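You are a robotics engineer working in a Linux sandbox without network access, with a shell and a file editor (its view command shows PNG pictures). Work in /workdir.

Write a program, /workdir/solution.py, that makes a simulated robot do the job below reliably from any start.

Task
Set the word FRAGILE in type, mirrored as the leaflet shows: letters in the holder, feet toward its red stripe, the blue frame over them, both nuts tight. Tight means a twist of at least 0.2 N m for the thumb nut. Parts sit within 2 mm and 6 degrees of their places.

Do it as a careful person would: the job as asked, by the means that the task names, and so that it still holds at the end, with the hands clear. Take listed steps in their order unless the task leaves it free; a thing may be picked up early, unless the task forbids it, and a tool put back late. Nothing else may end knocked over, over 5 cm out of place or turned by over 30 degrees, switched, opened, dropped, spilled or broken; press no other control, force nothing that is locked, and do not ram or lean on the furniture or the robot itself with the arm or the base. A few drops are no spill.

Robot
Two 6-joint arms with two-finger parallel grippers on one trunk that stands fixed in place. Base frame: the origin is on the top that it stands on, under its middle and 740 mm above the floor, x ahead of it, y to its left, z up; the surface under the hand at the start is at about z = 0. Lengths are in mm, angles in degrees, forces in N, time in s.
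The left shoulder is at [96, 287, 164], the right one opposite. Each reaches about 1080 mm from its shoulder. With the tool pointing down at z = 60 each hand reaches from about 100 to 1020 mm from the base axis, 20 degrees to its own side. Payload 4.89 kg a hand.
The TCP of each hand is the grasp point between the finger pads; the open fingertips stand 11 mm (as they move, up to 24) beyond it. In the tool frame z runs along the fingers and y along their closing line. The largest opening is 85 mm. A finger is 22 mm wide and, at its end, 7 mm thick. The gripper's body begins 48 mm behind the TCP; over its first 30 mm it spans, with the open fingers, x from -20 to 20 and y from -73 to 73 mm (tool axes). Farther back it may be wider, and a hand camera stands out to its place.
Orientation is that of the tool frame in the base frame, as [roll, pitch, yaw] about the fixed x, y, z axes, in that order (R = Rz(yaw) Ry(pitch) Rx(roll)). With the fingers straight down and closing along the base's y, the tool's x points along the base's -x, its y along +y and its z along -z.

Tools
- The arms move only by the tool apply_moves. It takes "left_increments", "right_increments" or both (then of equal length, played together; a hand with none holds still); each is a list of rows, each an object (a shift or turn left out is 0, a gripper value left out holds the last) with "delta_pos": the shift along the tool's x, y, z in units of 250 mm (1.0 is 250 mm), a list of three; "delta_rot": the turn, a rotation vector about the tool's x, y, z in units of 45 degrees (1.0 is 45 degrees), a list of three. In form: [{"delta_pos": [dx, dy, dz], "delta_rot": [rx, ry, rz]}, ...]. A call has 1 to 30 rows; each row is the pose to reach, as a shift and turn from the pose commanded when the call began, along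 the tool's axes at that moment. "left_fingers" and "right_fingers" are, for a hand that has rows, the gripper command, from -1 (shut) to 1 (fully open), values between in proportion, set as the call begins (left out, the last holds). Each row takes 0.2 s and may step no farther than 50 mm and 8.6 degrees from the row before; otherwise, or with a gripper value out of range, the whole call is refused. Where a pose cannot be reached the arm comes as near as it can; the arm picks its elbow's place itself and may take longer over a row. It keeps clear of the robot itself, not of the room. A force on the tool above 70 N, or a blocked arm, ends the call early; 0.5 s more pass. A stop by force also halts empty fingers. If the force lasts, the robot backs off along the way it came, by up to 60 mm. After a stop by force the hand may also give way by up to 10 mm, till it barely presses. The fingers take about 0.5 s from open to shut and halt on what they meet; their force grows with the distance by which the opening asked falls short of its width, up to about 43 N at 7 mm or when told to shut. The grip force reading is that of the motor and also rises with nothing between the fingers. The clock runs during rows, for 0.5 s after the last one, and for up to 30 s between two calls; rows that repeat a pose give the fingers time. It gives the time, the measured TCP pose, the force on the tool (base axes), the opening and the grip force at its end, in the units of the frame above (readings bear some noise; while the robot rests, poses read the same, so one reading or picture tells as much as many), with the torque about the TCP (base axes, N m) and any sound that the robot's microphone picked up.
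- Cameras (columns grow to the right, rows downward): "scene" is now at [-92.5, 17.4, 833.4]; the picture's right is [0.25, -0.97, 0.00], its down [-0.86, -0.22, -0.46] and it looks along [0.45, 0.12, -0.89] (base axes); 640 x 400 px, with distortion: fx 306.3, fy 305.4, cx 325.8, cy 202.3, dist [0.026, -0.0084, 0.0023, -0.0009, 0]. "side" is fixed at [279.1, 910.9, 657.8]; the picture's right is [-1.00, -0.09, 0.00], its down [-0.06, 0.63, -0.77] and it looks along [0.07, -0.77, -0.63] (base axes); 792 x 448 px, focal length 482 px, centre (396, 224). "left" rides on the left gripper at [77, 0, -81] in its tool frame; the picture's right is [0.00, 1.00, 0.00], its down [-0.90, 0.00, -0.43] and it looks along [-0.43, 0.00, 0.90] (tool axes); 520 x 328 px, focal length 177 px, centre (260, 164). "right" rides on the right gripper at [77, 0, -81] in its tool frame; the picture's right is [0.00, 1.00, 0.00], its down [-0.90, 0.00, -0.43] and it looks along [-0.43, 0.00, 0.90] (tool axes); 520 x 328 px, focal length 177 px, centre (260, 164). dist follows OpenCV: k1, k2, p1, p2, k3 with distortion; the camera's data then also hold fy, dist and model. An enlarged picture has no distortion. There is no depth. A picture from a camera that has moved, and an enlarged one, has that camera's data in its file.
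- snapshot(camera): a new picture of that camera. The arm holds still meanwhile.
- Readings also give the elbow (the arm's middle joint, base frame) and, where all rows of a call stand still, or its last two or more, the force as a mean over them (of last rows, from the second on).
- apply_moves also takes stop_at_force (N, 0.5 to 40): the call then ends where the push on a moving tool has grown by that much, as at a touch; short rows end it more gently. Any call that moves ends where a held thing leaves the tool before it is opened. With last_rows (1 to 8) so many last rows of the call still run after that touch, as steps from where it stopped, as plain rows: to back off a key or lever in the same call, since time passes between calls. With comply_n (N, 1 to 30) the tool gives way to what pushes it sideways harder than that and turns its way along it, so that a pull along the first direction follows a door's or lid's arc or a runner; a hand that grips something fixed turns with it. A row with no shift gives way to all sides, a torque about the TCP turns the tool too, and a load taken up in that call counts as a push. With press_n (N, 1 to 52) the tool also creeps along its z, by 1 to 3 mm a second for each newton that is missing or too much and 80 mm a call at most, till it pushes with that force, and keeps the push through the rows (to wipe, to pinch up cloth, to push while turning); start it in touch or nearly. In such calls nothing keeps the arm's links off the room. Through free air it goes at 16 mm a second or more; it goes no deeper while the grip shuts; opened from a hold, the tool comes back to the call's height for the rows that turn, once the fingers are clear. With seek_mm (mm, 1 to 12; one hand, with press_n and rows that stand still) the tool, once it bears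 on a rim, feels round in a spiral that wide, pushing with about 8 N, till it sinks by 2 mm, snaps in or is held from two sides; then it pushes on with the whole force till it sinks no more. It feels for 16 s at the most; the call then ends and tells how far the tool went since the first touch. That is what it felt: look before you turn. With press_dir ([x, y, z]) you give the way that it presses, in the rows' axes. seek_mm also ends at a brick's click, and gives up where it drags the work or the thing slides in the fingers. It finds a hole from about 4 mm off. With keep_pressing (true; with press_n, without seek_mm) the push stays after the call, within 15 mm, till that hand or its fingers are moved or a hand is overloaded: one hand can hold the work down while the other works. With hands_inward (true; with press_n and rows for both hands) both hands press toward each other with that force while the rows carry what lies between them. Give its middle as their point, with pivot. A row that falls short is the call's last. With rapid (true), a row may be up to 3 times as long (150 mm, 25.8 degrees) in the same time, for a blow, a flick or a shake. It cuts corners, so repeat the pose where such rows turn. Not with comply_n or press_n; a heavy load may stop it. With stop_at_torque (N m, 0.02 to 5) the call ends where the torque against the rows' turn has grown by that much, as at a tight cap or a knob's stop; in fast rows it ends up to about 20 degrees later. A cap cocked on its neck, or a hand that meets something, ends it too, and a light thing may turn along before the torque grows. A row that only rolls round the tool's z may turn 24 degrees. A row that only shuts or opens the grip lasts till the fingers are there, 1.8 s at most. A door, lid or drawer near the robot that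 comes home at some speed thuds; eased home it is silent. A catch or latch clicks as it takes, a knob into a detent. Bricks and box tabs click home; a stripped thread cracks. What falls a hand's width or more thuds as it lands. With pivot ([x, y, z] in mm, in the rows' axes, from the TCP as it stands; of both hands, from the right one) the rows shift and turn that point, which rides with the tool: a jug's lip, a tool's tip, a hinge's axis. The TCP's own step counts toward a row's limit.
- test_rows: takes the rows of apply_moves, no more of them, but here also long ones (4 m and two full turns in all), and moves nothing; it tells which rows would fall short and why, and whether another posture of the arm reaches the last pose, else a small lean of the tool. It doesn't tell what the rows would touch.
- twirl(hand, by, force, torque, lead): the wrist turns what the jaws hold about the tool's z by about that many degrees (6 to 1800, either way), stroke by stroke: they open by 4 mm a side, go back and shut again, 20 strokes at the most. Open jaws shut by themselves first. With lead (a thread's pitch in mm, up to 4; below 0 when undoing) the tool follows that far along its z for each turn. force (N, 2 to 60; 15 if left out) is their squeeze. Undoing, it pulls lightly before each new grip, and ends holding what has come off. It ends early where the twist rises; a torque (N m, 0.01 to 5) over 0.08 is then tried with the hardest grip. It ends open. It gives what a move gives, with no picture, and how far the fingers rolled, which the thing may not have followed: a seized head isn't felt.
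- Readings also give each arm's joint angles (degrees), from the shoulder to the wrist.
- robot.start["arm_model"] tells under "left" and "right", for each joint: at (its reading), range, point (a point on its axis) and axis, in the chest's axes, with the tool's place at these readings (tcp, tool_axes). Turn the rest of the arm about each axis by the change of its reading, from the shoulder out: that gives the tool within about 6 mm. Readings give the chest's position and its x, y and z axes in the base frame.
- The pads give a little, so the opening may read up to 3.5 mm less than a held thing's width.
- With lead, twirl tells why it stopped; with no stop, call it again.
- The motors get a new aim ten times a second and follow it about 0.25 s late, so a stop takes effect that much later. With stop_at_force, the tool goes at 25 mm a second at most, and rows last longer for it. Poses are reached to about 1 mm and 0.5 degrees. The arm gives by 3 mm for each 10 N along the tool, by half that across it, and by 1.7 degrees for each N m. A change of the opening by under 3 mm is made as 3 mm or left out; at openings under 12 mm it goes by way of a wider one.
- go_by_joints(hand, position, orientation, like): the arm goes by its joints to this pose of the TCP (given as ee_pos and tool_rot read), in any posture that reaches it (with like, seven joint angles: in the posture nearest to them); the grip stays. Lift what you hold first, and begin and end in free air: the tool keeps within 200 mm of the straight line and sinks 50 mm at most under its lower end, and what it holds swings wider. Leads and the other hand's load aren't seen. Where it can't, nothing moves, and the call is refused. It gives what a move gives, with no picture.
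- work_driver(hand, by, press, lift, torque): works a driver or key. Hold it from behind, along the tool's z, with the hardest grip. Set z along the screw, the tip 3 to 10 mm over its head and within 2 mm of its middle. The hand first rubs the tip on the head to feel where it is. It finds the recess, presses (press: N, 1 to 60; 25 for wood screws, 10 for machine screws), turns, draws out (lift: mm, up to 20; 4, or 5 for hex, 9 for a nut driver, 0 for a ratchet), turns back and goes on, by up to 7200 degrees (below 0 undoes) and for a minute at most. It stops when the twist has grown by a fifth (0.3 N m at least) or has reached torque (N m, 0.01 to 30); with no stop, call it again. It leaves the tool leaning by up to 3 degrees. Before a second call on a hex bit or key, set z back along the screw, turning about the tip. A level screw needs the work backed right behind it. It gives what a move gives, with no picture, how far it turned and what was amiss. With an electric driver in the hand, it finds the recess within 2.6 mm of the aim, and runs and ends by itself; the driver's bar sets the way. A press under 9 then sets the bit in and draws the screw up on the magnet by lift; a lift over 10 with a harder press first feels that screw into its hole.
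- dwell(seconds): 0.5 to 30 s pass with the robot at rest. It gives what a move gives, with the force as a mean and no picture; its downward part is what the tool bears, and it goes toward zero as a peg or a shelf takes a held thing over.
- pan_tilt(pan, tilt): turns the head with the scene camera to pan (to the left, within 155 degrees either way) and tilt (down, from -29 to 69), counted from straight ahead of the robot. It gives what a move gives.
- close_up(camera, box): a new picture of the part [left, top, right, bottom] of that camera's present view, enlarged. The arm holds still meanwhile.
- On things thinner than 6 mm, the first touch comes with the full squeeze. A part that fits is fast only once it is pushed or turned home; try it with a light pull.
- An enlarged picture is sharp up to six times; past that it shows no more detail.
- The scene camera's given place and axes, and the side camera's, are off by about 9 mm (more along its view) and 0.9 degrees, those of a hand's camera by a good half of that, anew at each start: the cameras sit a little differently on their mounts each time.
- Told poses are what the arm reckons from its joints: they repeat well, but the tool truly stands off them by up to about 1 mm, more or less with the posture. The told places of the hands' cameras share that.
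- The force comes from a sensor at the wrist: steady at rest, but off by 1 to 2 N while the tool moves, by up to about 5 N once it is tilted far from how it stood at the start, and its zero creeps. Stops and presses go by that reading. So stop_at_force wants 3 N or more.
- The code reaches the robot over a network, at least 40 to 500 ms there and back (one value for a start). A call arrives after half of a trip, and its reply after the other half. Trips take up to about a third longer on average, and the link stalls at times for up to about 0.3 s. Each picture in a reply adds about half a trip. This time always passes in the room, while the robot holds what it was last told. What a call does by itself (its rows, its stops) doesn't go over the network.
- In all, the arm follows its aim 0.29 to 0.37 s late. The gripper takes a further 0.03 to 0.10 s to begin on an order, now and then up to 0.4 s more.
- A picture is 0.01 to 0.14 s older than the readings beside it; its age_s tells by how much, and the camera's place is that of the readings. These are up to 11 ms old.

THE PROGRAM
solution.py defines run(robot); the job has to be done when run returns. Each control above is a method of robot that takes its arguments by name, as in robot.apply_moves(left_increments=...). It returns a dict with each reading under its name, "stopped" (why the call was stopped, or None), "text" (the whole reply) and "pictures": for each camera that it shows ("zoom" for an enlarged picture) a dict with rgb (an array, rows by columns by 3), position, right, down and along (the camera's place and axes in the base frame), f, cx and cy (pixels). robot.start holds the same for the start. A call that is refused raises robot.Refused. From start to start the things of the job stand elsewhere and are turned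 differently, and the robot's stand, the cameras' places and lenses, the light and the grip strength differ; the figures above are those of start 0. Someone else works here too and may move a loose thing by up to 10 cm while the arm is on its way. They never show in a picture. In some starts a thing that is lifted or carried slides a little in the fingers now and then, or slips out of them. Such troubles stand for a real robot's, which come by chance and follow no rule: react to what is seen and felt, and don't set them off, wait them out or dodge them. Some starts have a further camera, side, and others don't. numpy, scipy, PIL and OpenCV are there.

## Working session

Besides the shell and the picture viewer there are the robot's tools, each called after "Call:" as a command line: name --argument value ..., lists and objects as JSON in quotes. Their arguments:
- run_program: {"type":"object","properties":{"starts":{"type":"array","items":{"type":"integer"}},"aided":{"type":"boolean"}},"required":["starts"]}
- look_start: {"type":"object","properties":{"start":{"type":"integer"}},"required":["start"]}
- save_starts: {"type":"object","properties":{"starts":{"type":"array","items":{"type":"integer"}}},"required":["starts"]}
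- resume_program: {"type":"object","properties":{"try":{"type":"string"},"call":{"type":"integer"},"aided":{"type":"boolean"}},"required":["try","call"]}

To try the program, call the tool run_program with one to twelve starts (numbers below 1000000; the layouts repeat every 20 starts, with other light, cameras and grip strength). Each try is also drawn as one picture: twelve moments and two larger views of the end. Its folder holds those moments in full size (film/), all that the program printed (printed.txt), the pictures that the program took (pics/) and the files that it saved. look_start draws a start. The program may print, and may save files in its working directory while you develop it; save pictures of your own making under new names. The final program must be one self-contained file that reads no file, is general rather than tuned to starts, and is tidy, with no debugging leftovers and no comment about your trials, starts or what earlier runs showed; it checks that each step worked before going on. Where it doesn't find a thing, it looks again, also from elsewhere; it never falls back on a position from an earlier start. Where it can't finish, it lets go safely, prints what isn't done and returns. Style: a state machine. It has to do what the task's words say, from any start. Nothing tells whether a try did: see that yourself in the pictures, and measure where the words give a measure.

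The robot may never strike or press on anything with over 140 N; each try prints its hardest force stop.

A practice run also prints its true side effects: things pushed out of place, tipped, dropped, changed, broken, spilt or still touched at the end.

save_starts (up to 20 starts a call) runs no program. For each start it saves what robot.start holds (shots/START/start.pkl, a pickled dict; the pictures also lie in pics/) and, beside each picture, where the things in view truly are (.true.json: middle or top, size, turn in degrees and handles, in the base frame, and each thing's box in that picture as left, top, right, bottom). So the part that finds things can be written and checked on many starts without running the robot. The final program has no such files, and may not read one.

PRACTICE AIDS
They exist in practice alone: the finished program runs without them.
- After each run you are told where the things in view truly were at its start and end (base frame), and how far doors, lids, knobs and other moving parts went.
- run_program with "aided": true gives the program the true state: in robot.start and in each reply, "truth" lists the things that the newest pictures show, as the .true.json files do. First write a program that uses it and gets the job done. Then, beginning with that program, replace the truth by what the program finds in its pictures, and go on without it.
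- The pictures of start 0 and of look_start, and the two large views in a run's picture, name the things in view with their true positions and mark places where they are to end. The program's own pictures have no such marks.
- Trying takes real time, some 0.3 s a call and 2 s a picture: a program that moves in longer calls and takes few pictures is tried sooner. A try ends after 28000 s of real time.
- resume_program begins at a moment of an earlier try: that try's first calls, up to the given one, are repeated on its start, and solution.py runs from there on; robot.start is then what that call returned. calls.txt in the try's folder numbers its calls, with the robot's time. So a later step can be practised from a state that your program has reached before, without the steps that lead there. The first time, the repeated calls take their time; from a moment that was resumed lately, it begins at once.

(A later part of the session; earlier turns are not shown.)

View /tmp/m316.png

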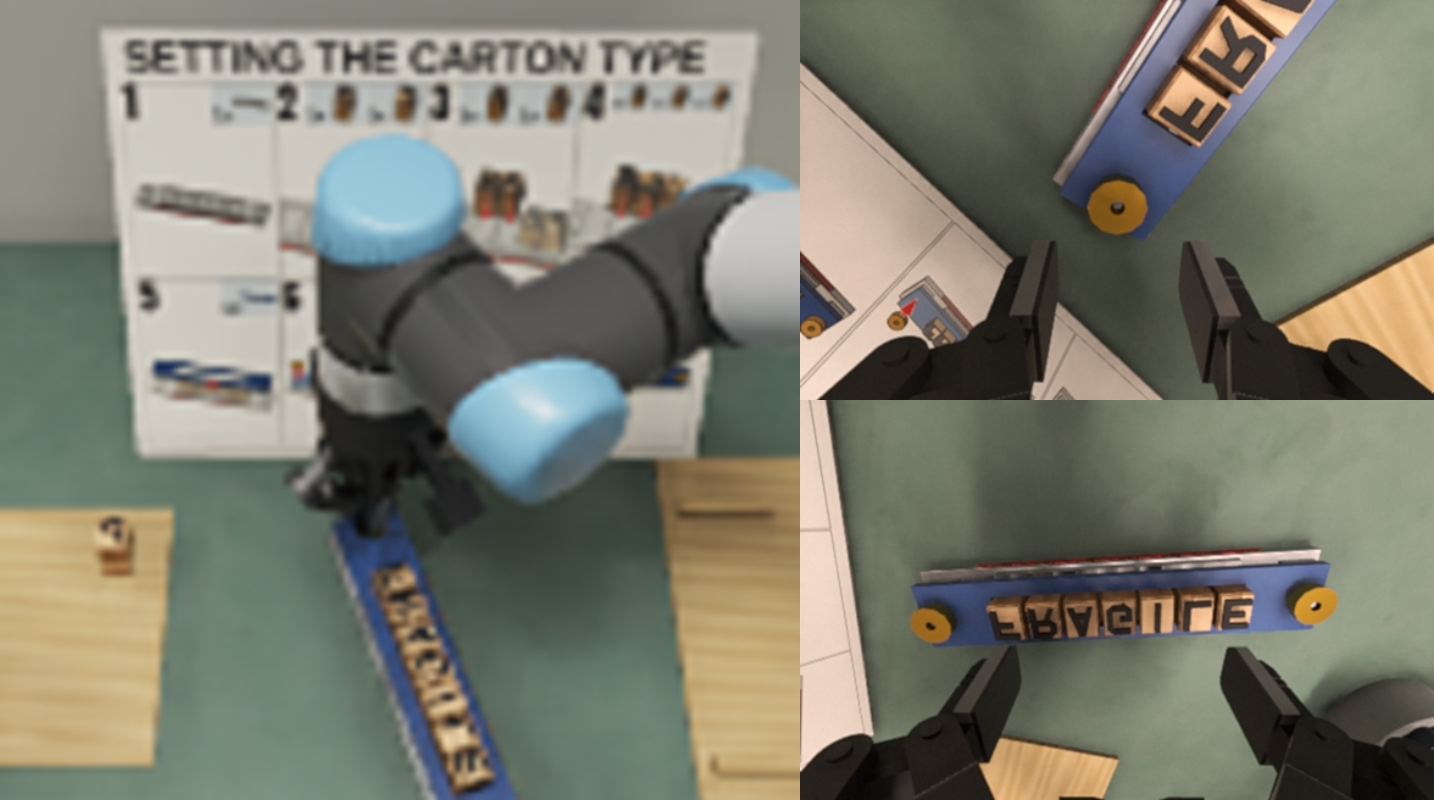

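```bash
cd /workdir; ls -d runs/030*; for d in runs/030*; do echo == $d; cat $d/printed.txt | head -5; grep -h " X \|^X " $d/log.txt | cut -c1-150 | head -70; done
```

```text
runs/030_start301
runs/030_start302
runs/030_start308
runs/030_start309
== runs/030_start301
shut on nothing 33.6 32.8 AAABCA
89 PICK: the fingers missed the G
  168.3 X pick right 41.8 25.2
  201.2 X pick right 41.6 25.2
  236.7 X pick right 41.3 47.9
  282.3 X pick right 41.8 26.0
  459.4 X start ([-72.0], [-73.0])
  461.6 X grip right 42.0 24.8 ([-72.0], [-73.0])
  463.3 X seek 4.0 24.5 0.05
  468.2 X A 6.5 5.8 24.0 0.32 41.5 ([-72.0], [-73.0])
  473.6 X A 9.0 8.4 24.0 0.42 42.1 ([-74.0], [-73.0])
  478.9 X A 11.5 11.0 24.0 0.41 41.6 ([-76.0], [-73.0])
  484.2 X A 14.0 13.7 24.5 0.45 41.3 ([-79.0], [-73.0])
  489.6 X A 16.5 16.1 24.5 0.49 42.1 ([-81.0], [-73.0])
  494.9 X A 19.0 19.0 24.5 0.45 41.2 ([-83.0], [-73.0])
  505.2 X rest 24.0 0.18 -0.061
  512.0 X A 21.5 21.3 24.5 0.45 41.8 ([-85.0], [-73.0])
  517.3 X A 24.0 23.9 24.5 0.54 41.8 ([-87.0], [-73.0])
  522.6 X A 26.5 26.4 24.5 0.52 41.8 ([-90.0], [-73.0])
  528.0 X A 29.0 28.7 24.5 0.52 42.1 ([-92.0], [-73.0])
  533.3 X A 31.5 31.5 24.5 0.55 41.9 ([-94.0], [-73.0])
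  538.7 X A 34.0 33.7 24.5 0.49 41.5 ([-97.0], [-73.0])
  549.0 X rest 24.0 0.35 0.167
  555.7 X A 36.5 36.5 24.5 0.54 41.8 ([-100.0], [-73.0])
  561.1 X A 39.0 38.8 24.5 0.52 42.0 ([-102.0], [-73.0])
  566.5 X A 41.5 41.7 24.5 0.43 41.3 ([-104.0], [-73.0])
  571.9 X A 44.0 43.7 24.8 0.54 41.5 ([-106.0], [-73.0])
  577.2 X A 45.0 44.9 24.5 0.56 41.7 ([-108.0], [-73.0])
  582.5 X A 47.5 47.3 24.5 0.56 42.0 ([-110.0], [-73.0])
  592.8 X rest 24.0 0.38 0.201
  599.6 X B 50.0 49.9 24.5 0.57 42.2 ([-113.0], [-73.0])
  604.9 X B 52.5 52.6 24.8 0.54 41.9 ([-114.0], [-73.0])
  610.3 X B 53.5 53.7 24.5 0.59 41.6 ([-116.0], [-73.0])
  615.6 X B 56.0 56.0 24.8 0.57 42.0 ([-118.0], [-73.0])
  620.9 X B 57.0 56.9 24.5 0.57 41.9 ([-119.0], [-73.0])
  626.3 X B 59.5 59.7 24.8 0.55 41.8 ([-121.0], [-73.0])
  636.5 X rest 24.5 0.45 0.263
  643.3 X C 62.0 62.1 24.8 0.59 42.0 ([-123.0], [-73.0])
  648.7 X C 63.0 62.9 24.8 0.62 42.1 ([-125.0], [-73.0])
  654.0 X C 64.0 64.2 24.8 0.66 41.9 ([-126.0], [-73.0])
  659.3 X C 65.0 65.2 24.8 0.65 42.3 ([-127.0], [-73.0])
  664.7 X C 66.0 65.9 24.5 0.61 41.7 ([-128.0], [-73.0])
  670.0 X C 68.5 68.7 24.8 0.53 41.3 ([-129.0], [-73.0])
  680.3 X rest 24.5 0.53 0.341
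  687.9 X A 69.5 69.7 24.5 0.35 41.7 ([-132.0], [-73.0])
  693.3 X A 72.0 71.9 24.8 0.63 41.8 ([-133.0], [-73.0])
  698.6 X A 73.0 72.9 24.8 0.6 41.9 ([-135.0], [-73.0])
  704.0 X A 74.0 74.1 24.8 0.52 41.9 ([-136.0], [-73.0])
  709.3 X A 75.0 75.0 24.5 0.64 41.6 ([-137.0], [-73.0])
  714.6 X A 77.5 77.4 24.8 0.6 41.2 ([-139.0], [-73.0])
  724.9 X rest 24.5 0.52 0.379
  730.2 X open ([-139.0], [-73.0])
  742.9 X twirl 0.4 ([-140.0], [-73.0])
  769.5 X twirl 0.6 ([-140.0], [-73.0])
== runs/030_start302
shut on nothing 18.1 16.8 ABCABC
185 PICK: the fingers missed the nut
   75.9 X pick left 22.1 25.2
  123.7 X pick right 21.6 24.7
  151.8 X pick right 21.4 48.0
  252.8 X pick left 21.8 24.5
  423.9 X start ([40.0], [-89.0])
  425.4 X grip left 21.4 24.5 ([40.0], [-89.0])
  430.3 X A 2.5 1.9 24.5 0.31 22.6 ([39.0], [-89.0])
  435.1 X A 5.0 4.7 24.7 0.29 21.5 ([38.0], [-89.0])
  439.8 X A 6.0 5.6 24.7 0.29 22.0 ([37.0], [-89.0])
  444.6 X A 7.0 6.8 24.7 0.29 22.0 ([35.0], [-89.0])
  449.3 X A 8.0 7.9 24.7 0.27 21.6 ([34.0], [-89.0])
  454.1 X A 9.0 9.0 24.7 0.27 21.5 ([33.0], [-89.0])
  462.4 X rest 24.0 0.19 0.113
  468.7 X B 11.5 11.2 24.7 0.25 21.7 ([32.0], [-89.0])
  473.5 X B 12.5 12.7 24.7 0.22 21.6 ([31.0], [-89.0])
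  478.2 X B 13.5 13.2 24.7 0.25 21.8 ([30.0], [-89.0])
  483.0 X B 14.5 14.4 24.7 0.24 22.2 ([29.0], [-89.0])
  487.8 X B 15.5 15.9 24.7 0.25 22.0 ([28.0], [-89.0])
  492.5 X B 16.5 16.6 24.7 0.24 21.1 ([27.0], [-89.0])
  500.8 X rest 24.5 0.25 0.155
  507.1 X C 17.5 17.2 24.7 0.27 21.3 ([26.0], [-89.0])
  511.9 X C 18.5 18.4 24.7 0.26 21.9 ([25.0], [-89.0])
  516.7 X C 19.5 19.6 24.7 0.28 21.6 ([24.0], [-89.0])
  521.4 X C 20.5 20.5 24.7 0.28 22.0 ([23.0], [-89.0])
  526.2 X C 21.5 21.5 24.7 0.27 21.4 ([23.0], [-89.0])
  530.9 X C 22.5 22.6 24.7 0.26 21.6 ([22.0], [-89.0])
  539.3 X rest 24.5 0.32 0.181
  545.6 X A 23.5 23.5 24.7 0.24 22.4 ([21.0], [-89.0])
  550.3 X A 24.5 24.3 24.7 0.28 21.9 ([20.0], [-89.0])
  555.2 X A 25.5 25.4 24.7 0.21 21.4 ([19.0], [-89.0])
  560.0 X A 26.5 26.5 24.7 0.25 21.5 ([19.0], [-89.0])
  564.7 X A 27.5 27.5 25.2 0.26 21.5 ([18.0], [-89.0])
  569.5 X A 27.5 27.7 25.2 0.26 22.2 ([18.0], [-89.0])
  577.8 X rest 24.5 0.28 0.199
  584.1 X B 28.5 28.4 24.7 0.21 21.8 ([17.0], [-89.0])
  588.9 X B 29.5 29.8 25.2 0.24 21.5 ([16.0], [-89.0])
  593.6 X B 29.5 29.4 24.7 0.24 21.8 ([16.0], [-89.0])
  599.2 X B 30.5 30.7 25.2 0.21 21.6 ([15.0], [-89.0])
  604.0 X B 30.5 30.4 24.7 0.25 21.7 ([14.0], [-89.0])
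  608.7 X B 31.5 31.4 25.2 0.27 21.7 ([14.0], [-89.0])
  617.9 X rest 24.7 0.25 0.201
  624.2 X C 32.5 32.6 25.2 0.28 21.9 ([13.0], [-89.0])
  629.0 X C 32.5 32.5 24.7 0.27 21.8 ([13.0], [-89.0])
  633.7 X C 33.5 33.8 25.2 0.26 21.6 ([12.0], [-89.0])
  638.5 X C 33.5 33.3 24.7 0.27 21.8 ([12.0], [-89.0])
  643.2 X C 34.5 34.6 25.2 0.26 22.1 ([11.0], [-89.0])
  648.0 X C 34.5 34.5 25.2 0.26 22.2 ([11.0], [-89.0])
  656.3 X rest 24.7 0.31 0.203
  659.4 X open ([11.0], [-89.0])
  677.5 X twirl 0.4 ([11.0], [-89.0])
  695.0 X twirl 0.6 ([10.0], [-89.0])
== runs/030_start308
shut on nothing 23.8 21.4 AAABCA
272 retry frame
   80.5 X pick left 28.9 25.0
  139.2 X pick right 28.3 25.3
  173.2 X pick right 28.1 48.0
  257.9 X pick left 28.7 48.0
  299.9 X pick left 28.7 24.0
  489.1 X start ([174.0], [-87.0])
  491.0 X grip left 29.4 24.0 ([174.0], [-87.0])
  496.1 X A 2.5 1.8 24.3 0.34 29.2 ([173.0], [-87.0])
  501.2 X A 5.0 4.5 24.3 0.4 28.6 ([172.0], [-87.0])
  506.3 X A 7.5 7.0 25.0 0.37 28.9 ([170.0], [-87.0])
  511.3 X A 7.5 7.2 24.3 0.43 28.6 ([169.0], [-87.0])
  516.4 X A 10.0 9.8 25.0 0.38 28.3 ([167.0], [-87.0])
  521.4 X A 10.0 9.7 24.3 0.33 28.4 ([166.0], [-87.0])
  530.5 X rest 24.0 0.19 0.041
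  537.2 X A 12.5 12.3 24.3 0.39 28.3 ([164.0], [-87.0])
  542.3 X A 15.0 15.0 25.0 0.31 28.8 ([162.0], [-87.0])
  547.4 X A 15.0 15.0 24.3 0.25 29.0 ([161.0], [-87.0])
  553.5 X A 17.5 17.7 25.0 0.18 29.0 ([159.0], [-87.0])
  558.6 X A 17.5 17.3 24.3 0.43 28.1 ([158.0], [-87.0])
  563.7 X A 20.0 20.1 25.0 0.32 29.0 ([157.0], [-87.0])
  573.8 X rest 24.3 0.21 0.141
  580.4 X A 22.5 22.5 25.0 0.4 29.3 ([155.0], [-87.0])
  585.5 X A 22.5 22.6 24.3 0.43 28.5 ([154.0], [-87.0])
  590.6 X A 25.0 24.7 25.0 0.43 28.8 ([153.0], [-87.0])
  595.6 X A 25.0 25.2 24.3 0.4 28.6 ([151.0], [-87.0])
  600.7 X A 27.5 27.5 25.0 0.31 29.0 ([150.0], [-87.0])
  605.8 X A 27.5 27.4 25.0 0.29 28.6 ([149.0], [-87.0])
  615.1 X rest 24.0 0.28 0.123
  622.7 X B 30.0 30.1 25.0 0.21 28.9 ([148.0], [-87.0])
  627.8 X B 30.0 29.8 24.3 0.35 28.5 ([147.0], [-87.0])
  632.9 X B 32.5 32.6 25.0 0.32 29.0 ([146.0], [-87.0])
  637.9 X B 32.5 32.8 25.0 0.39 28.5 ([145.0], [-87.0])
  643.1 X B 32.5 32.3 24.3 0.42 28.6 ([144.0], [-87.0])
  648.1 X B 35.0 35.0 25.0 0.34 29.1 ([143.0], [-87.0])
  658.2 X rest 24.3 0.25 0.201
  664.9 X C 35.0 34.8 24.3 0.41 29.0 ([142.0], [-87.0])
  670.0 X C 37.5 37.5 25.0 0.33 28.6 ([141.0], [-87.0])
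  675.0 X C 37.5 37.7 25.0 0.37 29.0 ([140.0], [-87.0])
  680.1 X C 37.5 37.4 25.0 0.4 28.8 ([140.0], [-87.0])
  685.2 X C 37.5 37.4 25.0 0.4 28.8 ([139.0], [-87.0])
  690.2 X C 37.5 37.5 24.3 0.43 28.6 ([139.0], [-87.0])
  699.4 X rest 24.3 0.28 0.191
  706.0 X A 40.0 39.9 25.0 0.35 29.3 ([138.0], [-87.0])
  711.1 X A 40.0 40.2 25.0 0.36 28.9 ([138.0], [-87.0])
  716.2 X A 40.0 40.0 25.0 0.35 28.7 ([137.0], [-87.0])
  721.2 X A 40.0 39.8 24.3 0.35 29.1 ([137.0], [-87.0])
  726.3 X A 42.5 42.4 25.0 0.34 28.8 ([136.0], [-87.0])
  731.4 X A 42.5 42.4 25.0 0.34 28.8 ([135.0], [-87.0])
  740.6 X rest 24.3 0.34 0.269
  744.7 X open ([135.0], [-87.0])
  764.4 X twirl 0.4 ([135.0], [-87.0])
  783.9 X twirl 0.6 ([134.0], [-88.0])
== runs/030_start309
shut on nothing 16.0 16.3 CBACBA
179 retry frame
   85.0 X pick right 19.9 25.2
  118.2 X pick right 19.4 25.2
  157.8 X pick right 19.2 48.0
  217.4 X pick right 19.8 26.0
  402.5 X start ([-80.0], [171.0])
  404.7 X grip right 19.7 26.0 ([-80.0], [171.0])
  407.3 X seek 4.0 26.0 0.08
  408.6 X seek 8.0 26.0 0.13
  410.0 X seek 12.0 25.5 0.08
  411.3 X seek 16.0 25.5 0.03
  412.6 X seek 20.0 25.2 0.01
  414.0 X seek 24.0 24.5 -0.1
  418.9 X C 26.5 25.7 24.5 0.23 19.8 ([-76.0], [171.0])
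  424.3 X C 29.0 29.5 24.8 0.25 19.5 ([-77.0], [171.0])
  429.6 X C 30.0 29.9 24.8 0.3 20.5 ([-78.0], [171.0])
  435.0 X C 31.0 31.2 24.8 0.25 19.8 ([-79.0], [171.0])
  440.3 X C 32.0 31.9 24.8 0.27 20.1 ([-80.0], [171.0])
  445.6 X C 33.0 33.2 24.8 0.27 20.0 ([-81.0], [171.0])
  456.3 X rest 24.0 0.18 0.111
  463.2 X B 35.5 35.4 24.8 0.28 19.6 ([-83.0], [171.0])
  468.5 X B 36.5 36.5 24.8 0.21 19.7 ([-84.0], [171.0])
  473.9 X B 37.5 37.7 24.8 0.26 19.8 ([-85.0], [171.0])
  479.2 X B 38.5 38.7 24.8 0.27 20.1 ([-87.0], [171.0])
  484.5 X B 39.5 39.2 24.5 0.24 20.2 ([-88.0], [171.0])
  489.8 X B 42.0 42.0 24.8 0.18 20.4 ([-88.0], [171.0])
  500.0 X rest 24.5 0.27 0.163
  506.9 X A 43.0 43.1 24.8 0.27 19.9 ([-90.0], [171.0])
  512.2 X A 44.0 44.1 24.8 0.24 20.1 ([-91.0], [171.0])
  517.6 X A 45.0 44.8 24.8 0.24 19.6 ([-92.0], [171.0])
  523.0 X A 46.0 46.0 24.8 0.25 19.6 ([-93.0], [171.0])
  528.3 X A 47.0 47.1 24.8 0.24 19.7 ([-93.0], [171.0])
  533.7 X A 48.0 48.1 24.8 0.2 19.9 ([-94.0], [171.0])
  543.9 X rest 24.5 0.26 0.161
  550.7 X C 49.0 49.2 24.8 0.26 19.6 ([-95.0], [171.0])
  556.0 X C 50.0 50.0 24.8 0.23 19.9 ([-96.0], [171.0])
  561.5 X C 51.0 50.9 24.8 0.27 19.6 ([-97.0], [171.0])
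  566.8 X C 52.0 52.0 24.8 0.26 19.5 ([-97.0], [171.0])
  572.2 X C 53.0 52.9 25.2 0.26 20.0 ([-98.0], [171.0])
  577.6 X C 53.0 53.1 24.8 0.27 19.9 ([-98.0], [171.0])
  587.9 X rest 24.5 0.31 0.173
  594.7 X B 54.0 53.9 24.8 0.23 20.0 ([-99.0], [171.0])
  600.1 X B 55.0 55.0 25.2 0.22 19.3 ([-100.0], [171.0])
  605.5 X B 55.0 55.1 24.8 0.27 19.7 ([-100.0], [171.0])
  610.9 X B 56.0 56.3 25.2 0.22 19.3 ([-101.0], [171.0])
  617.1 X B 56.0 56.2 25.2 0.15 19.8 ([-101.0], [171.0])
  622.5 X B 56.0 55.9 24.8 0.24 19.9 ([-101.0], [171.0])
  632.9 X rest 24.5 0.33 0.161
  639.7 X A 57.0 57.0 24.8 0.24 20.2 ([-102.0], [171.0])
  645.0 X A 58.0 57.9 25.2 0.21 19.4 ([-103.0], [171.0])
  650.4 X A 58.0 57.9 24.8 0.23 20.0 ([-103.0], [171.0])
  655.7 X A 59.0 59.1 25.2 0.25 19.5 ([-104.0], [171.0])
  661.0 X A 59.0 59.1 24.8 0.29 19.8 ([-104.0], [171.0])
  666.5 X A 60.0 60.0 25.2 0.27 19.6 ([-105.0], [171.0])
  676.8 X rest 24.8 0.31 0.197
  682.2 X open ([-105.0], [171.0])
  691.4 X twirl 0.4 ([-105.0], [171.0])
  718.5 X twirl 0.6 ([-105.0], [171.0])
```

```bash
cd /workdir; cmp solution.py runs/031_start321/solution.py && echo "identical to the tried file"; grep -n "^import\|^from" solution.py; grep -n -i "open(\|pickle\|imread\|imwrite\|truth\|debug\|todo\|trial\|earlier\|start [0-9]" solution.py; grep -n "print(" solution.py; awk 'length>120' solution.py | wc -l; cat runs/031_start*/printed.txt | grep -v "is tight\|FRAGILE is" | cut -c1-40 | sed 's/the [A-Z]$/a letter/' | sort | uniq -c
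```

```text
identical to the tried file
5:import copy
6:import itertools
7:from collections import Counter
8:from dataclasses import dataclass, replace
9:from enum import Enum
11:import cv2
12:import numpy as np
13:from scipy import ndimage
14:from scipy.spatial import ConvexHull
15:from scipy.spatial.transform import Rotation
1455:        """The cost of a pose, counting the way there and earlier failures near it."""
1651:                print(f'{state.name}: {setback}')
2099:        print(f'The {label} is tight: {report}.')
2110:        print(f"Not done: {', '.join(amiss)}." if amiss else f'{WORD} is set, framed and clamped.')
2138:        print(f"Giving up. Not done: {', '.join(undone) or 'the last check'}.")
0
      2 CARRY: the left arm stopped: stopped in 
      4 CARRY: the right arm stopped: stopped in
      1 INSPECT: the G isn't where it was seen
      3 PICK: the fingers missed a letter
      2 PICK: the fingers missed the nut
      1 RUN_DOWN: the first nut isn't between th
```

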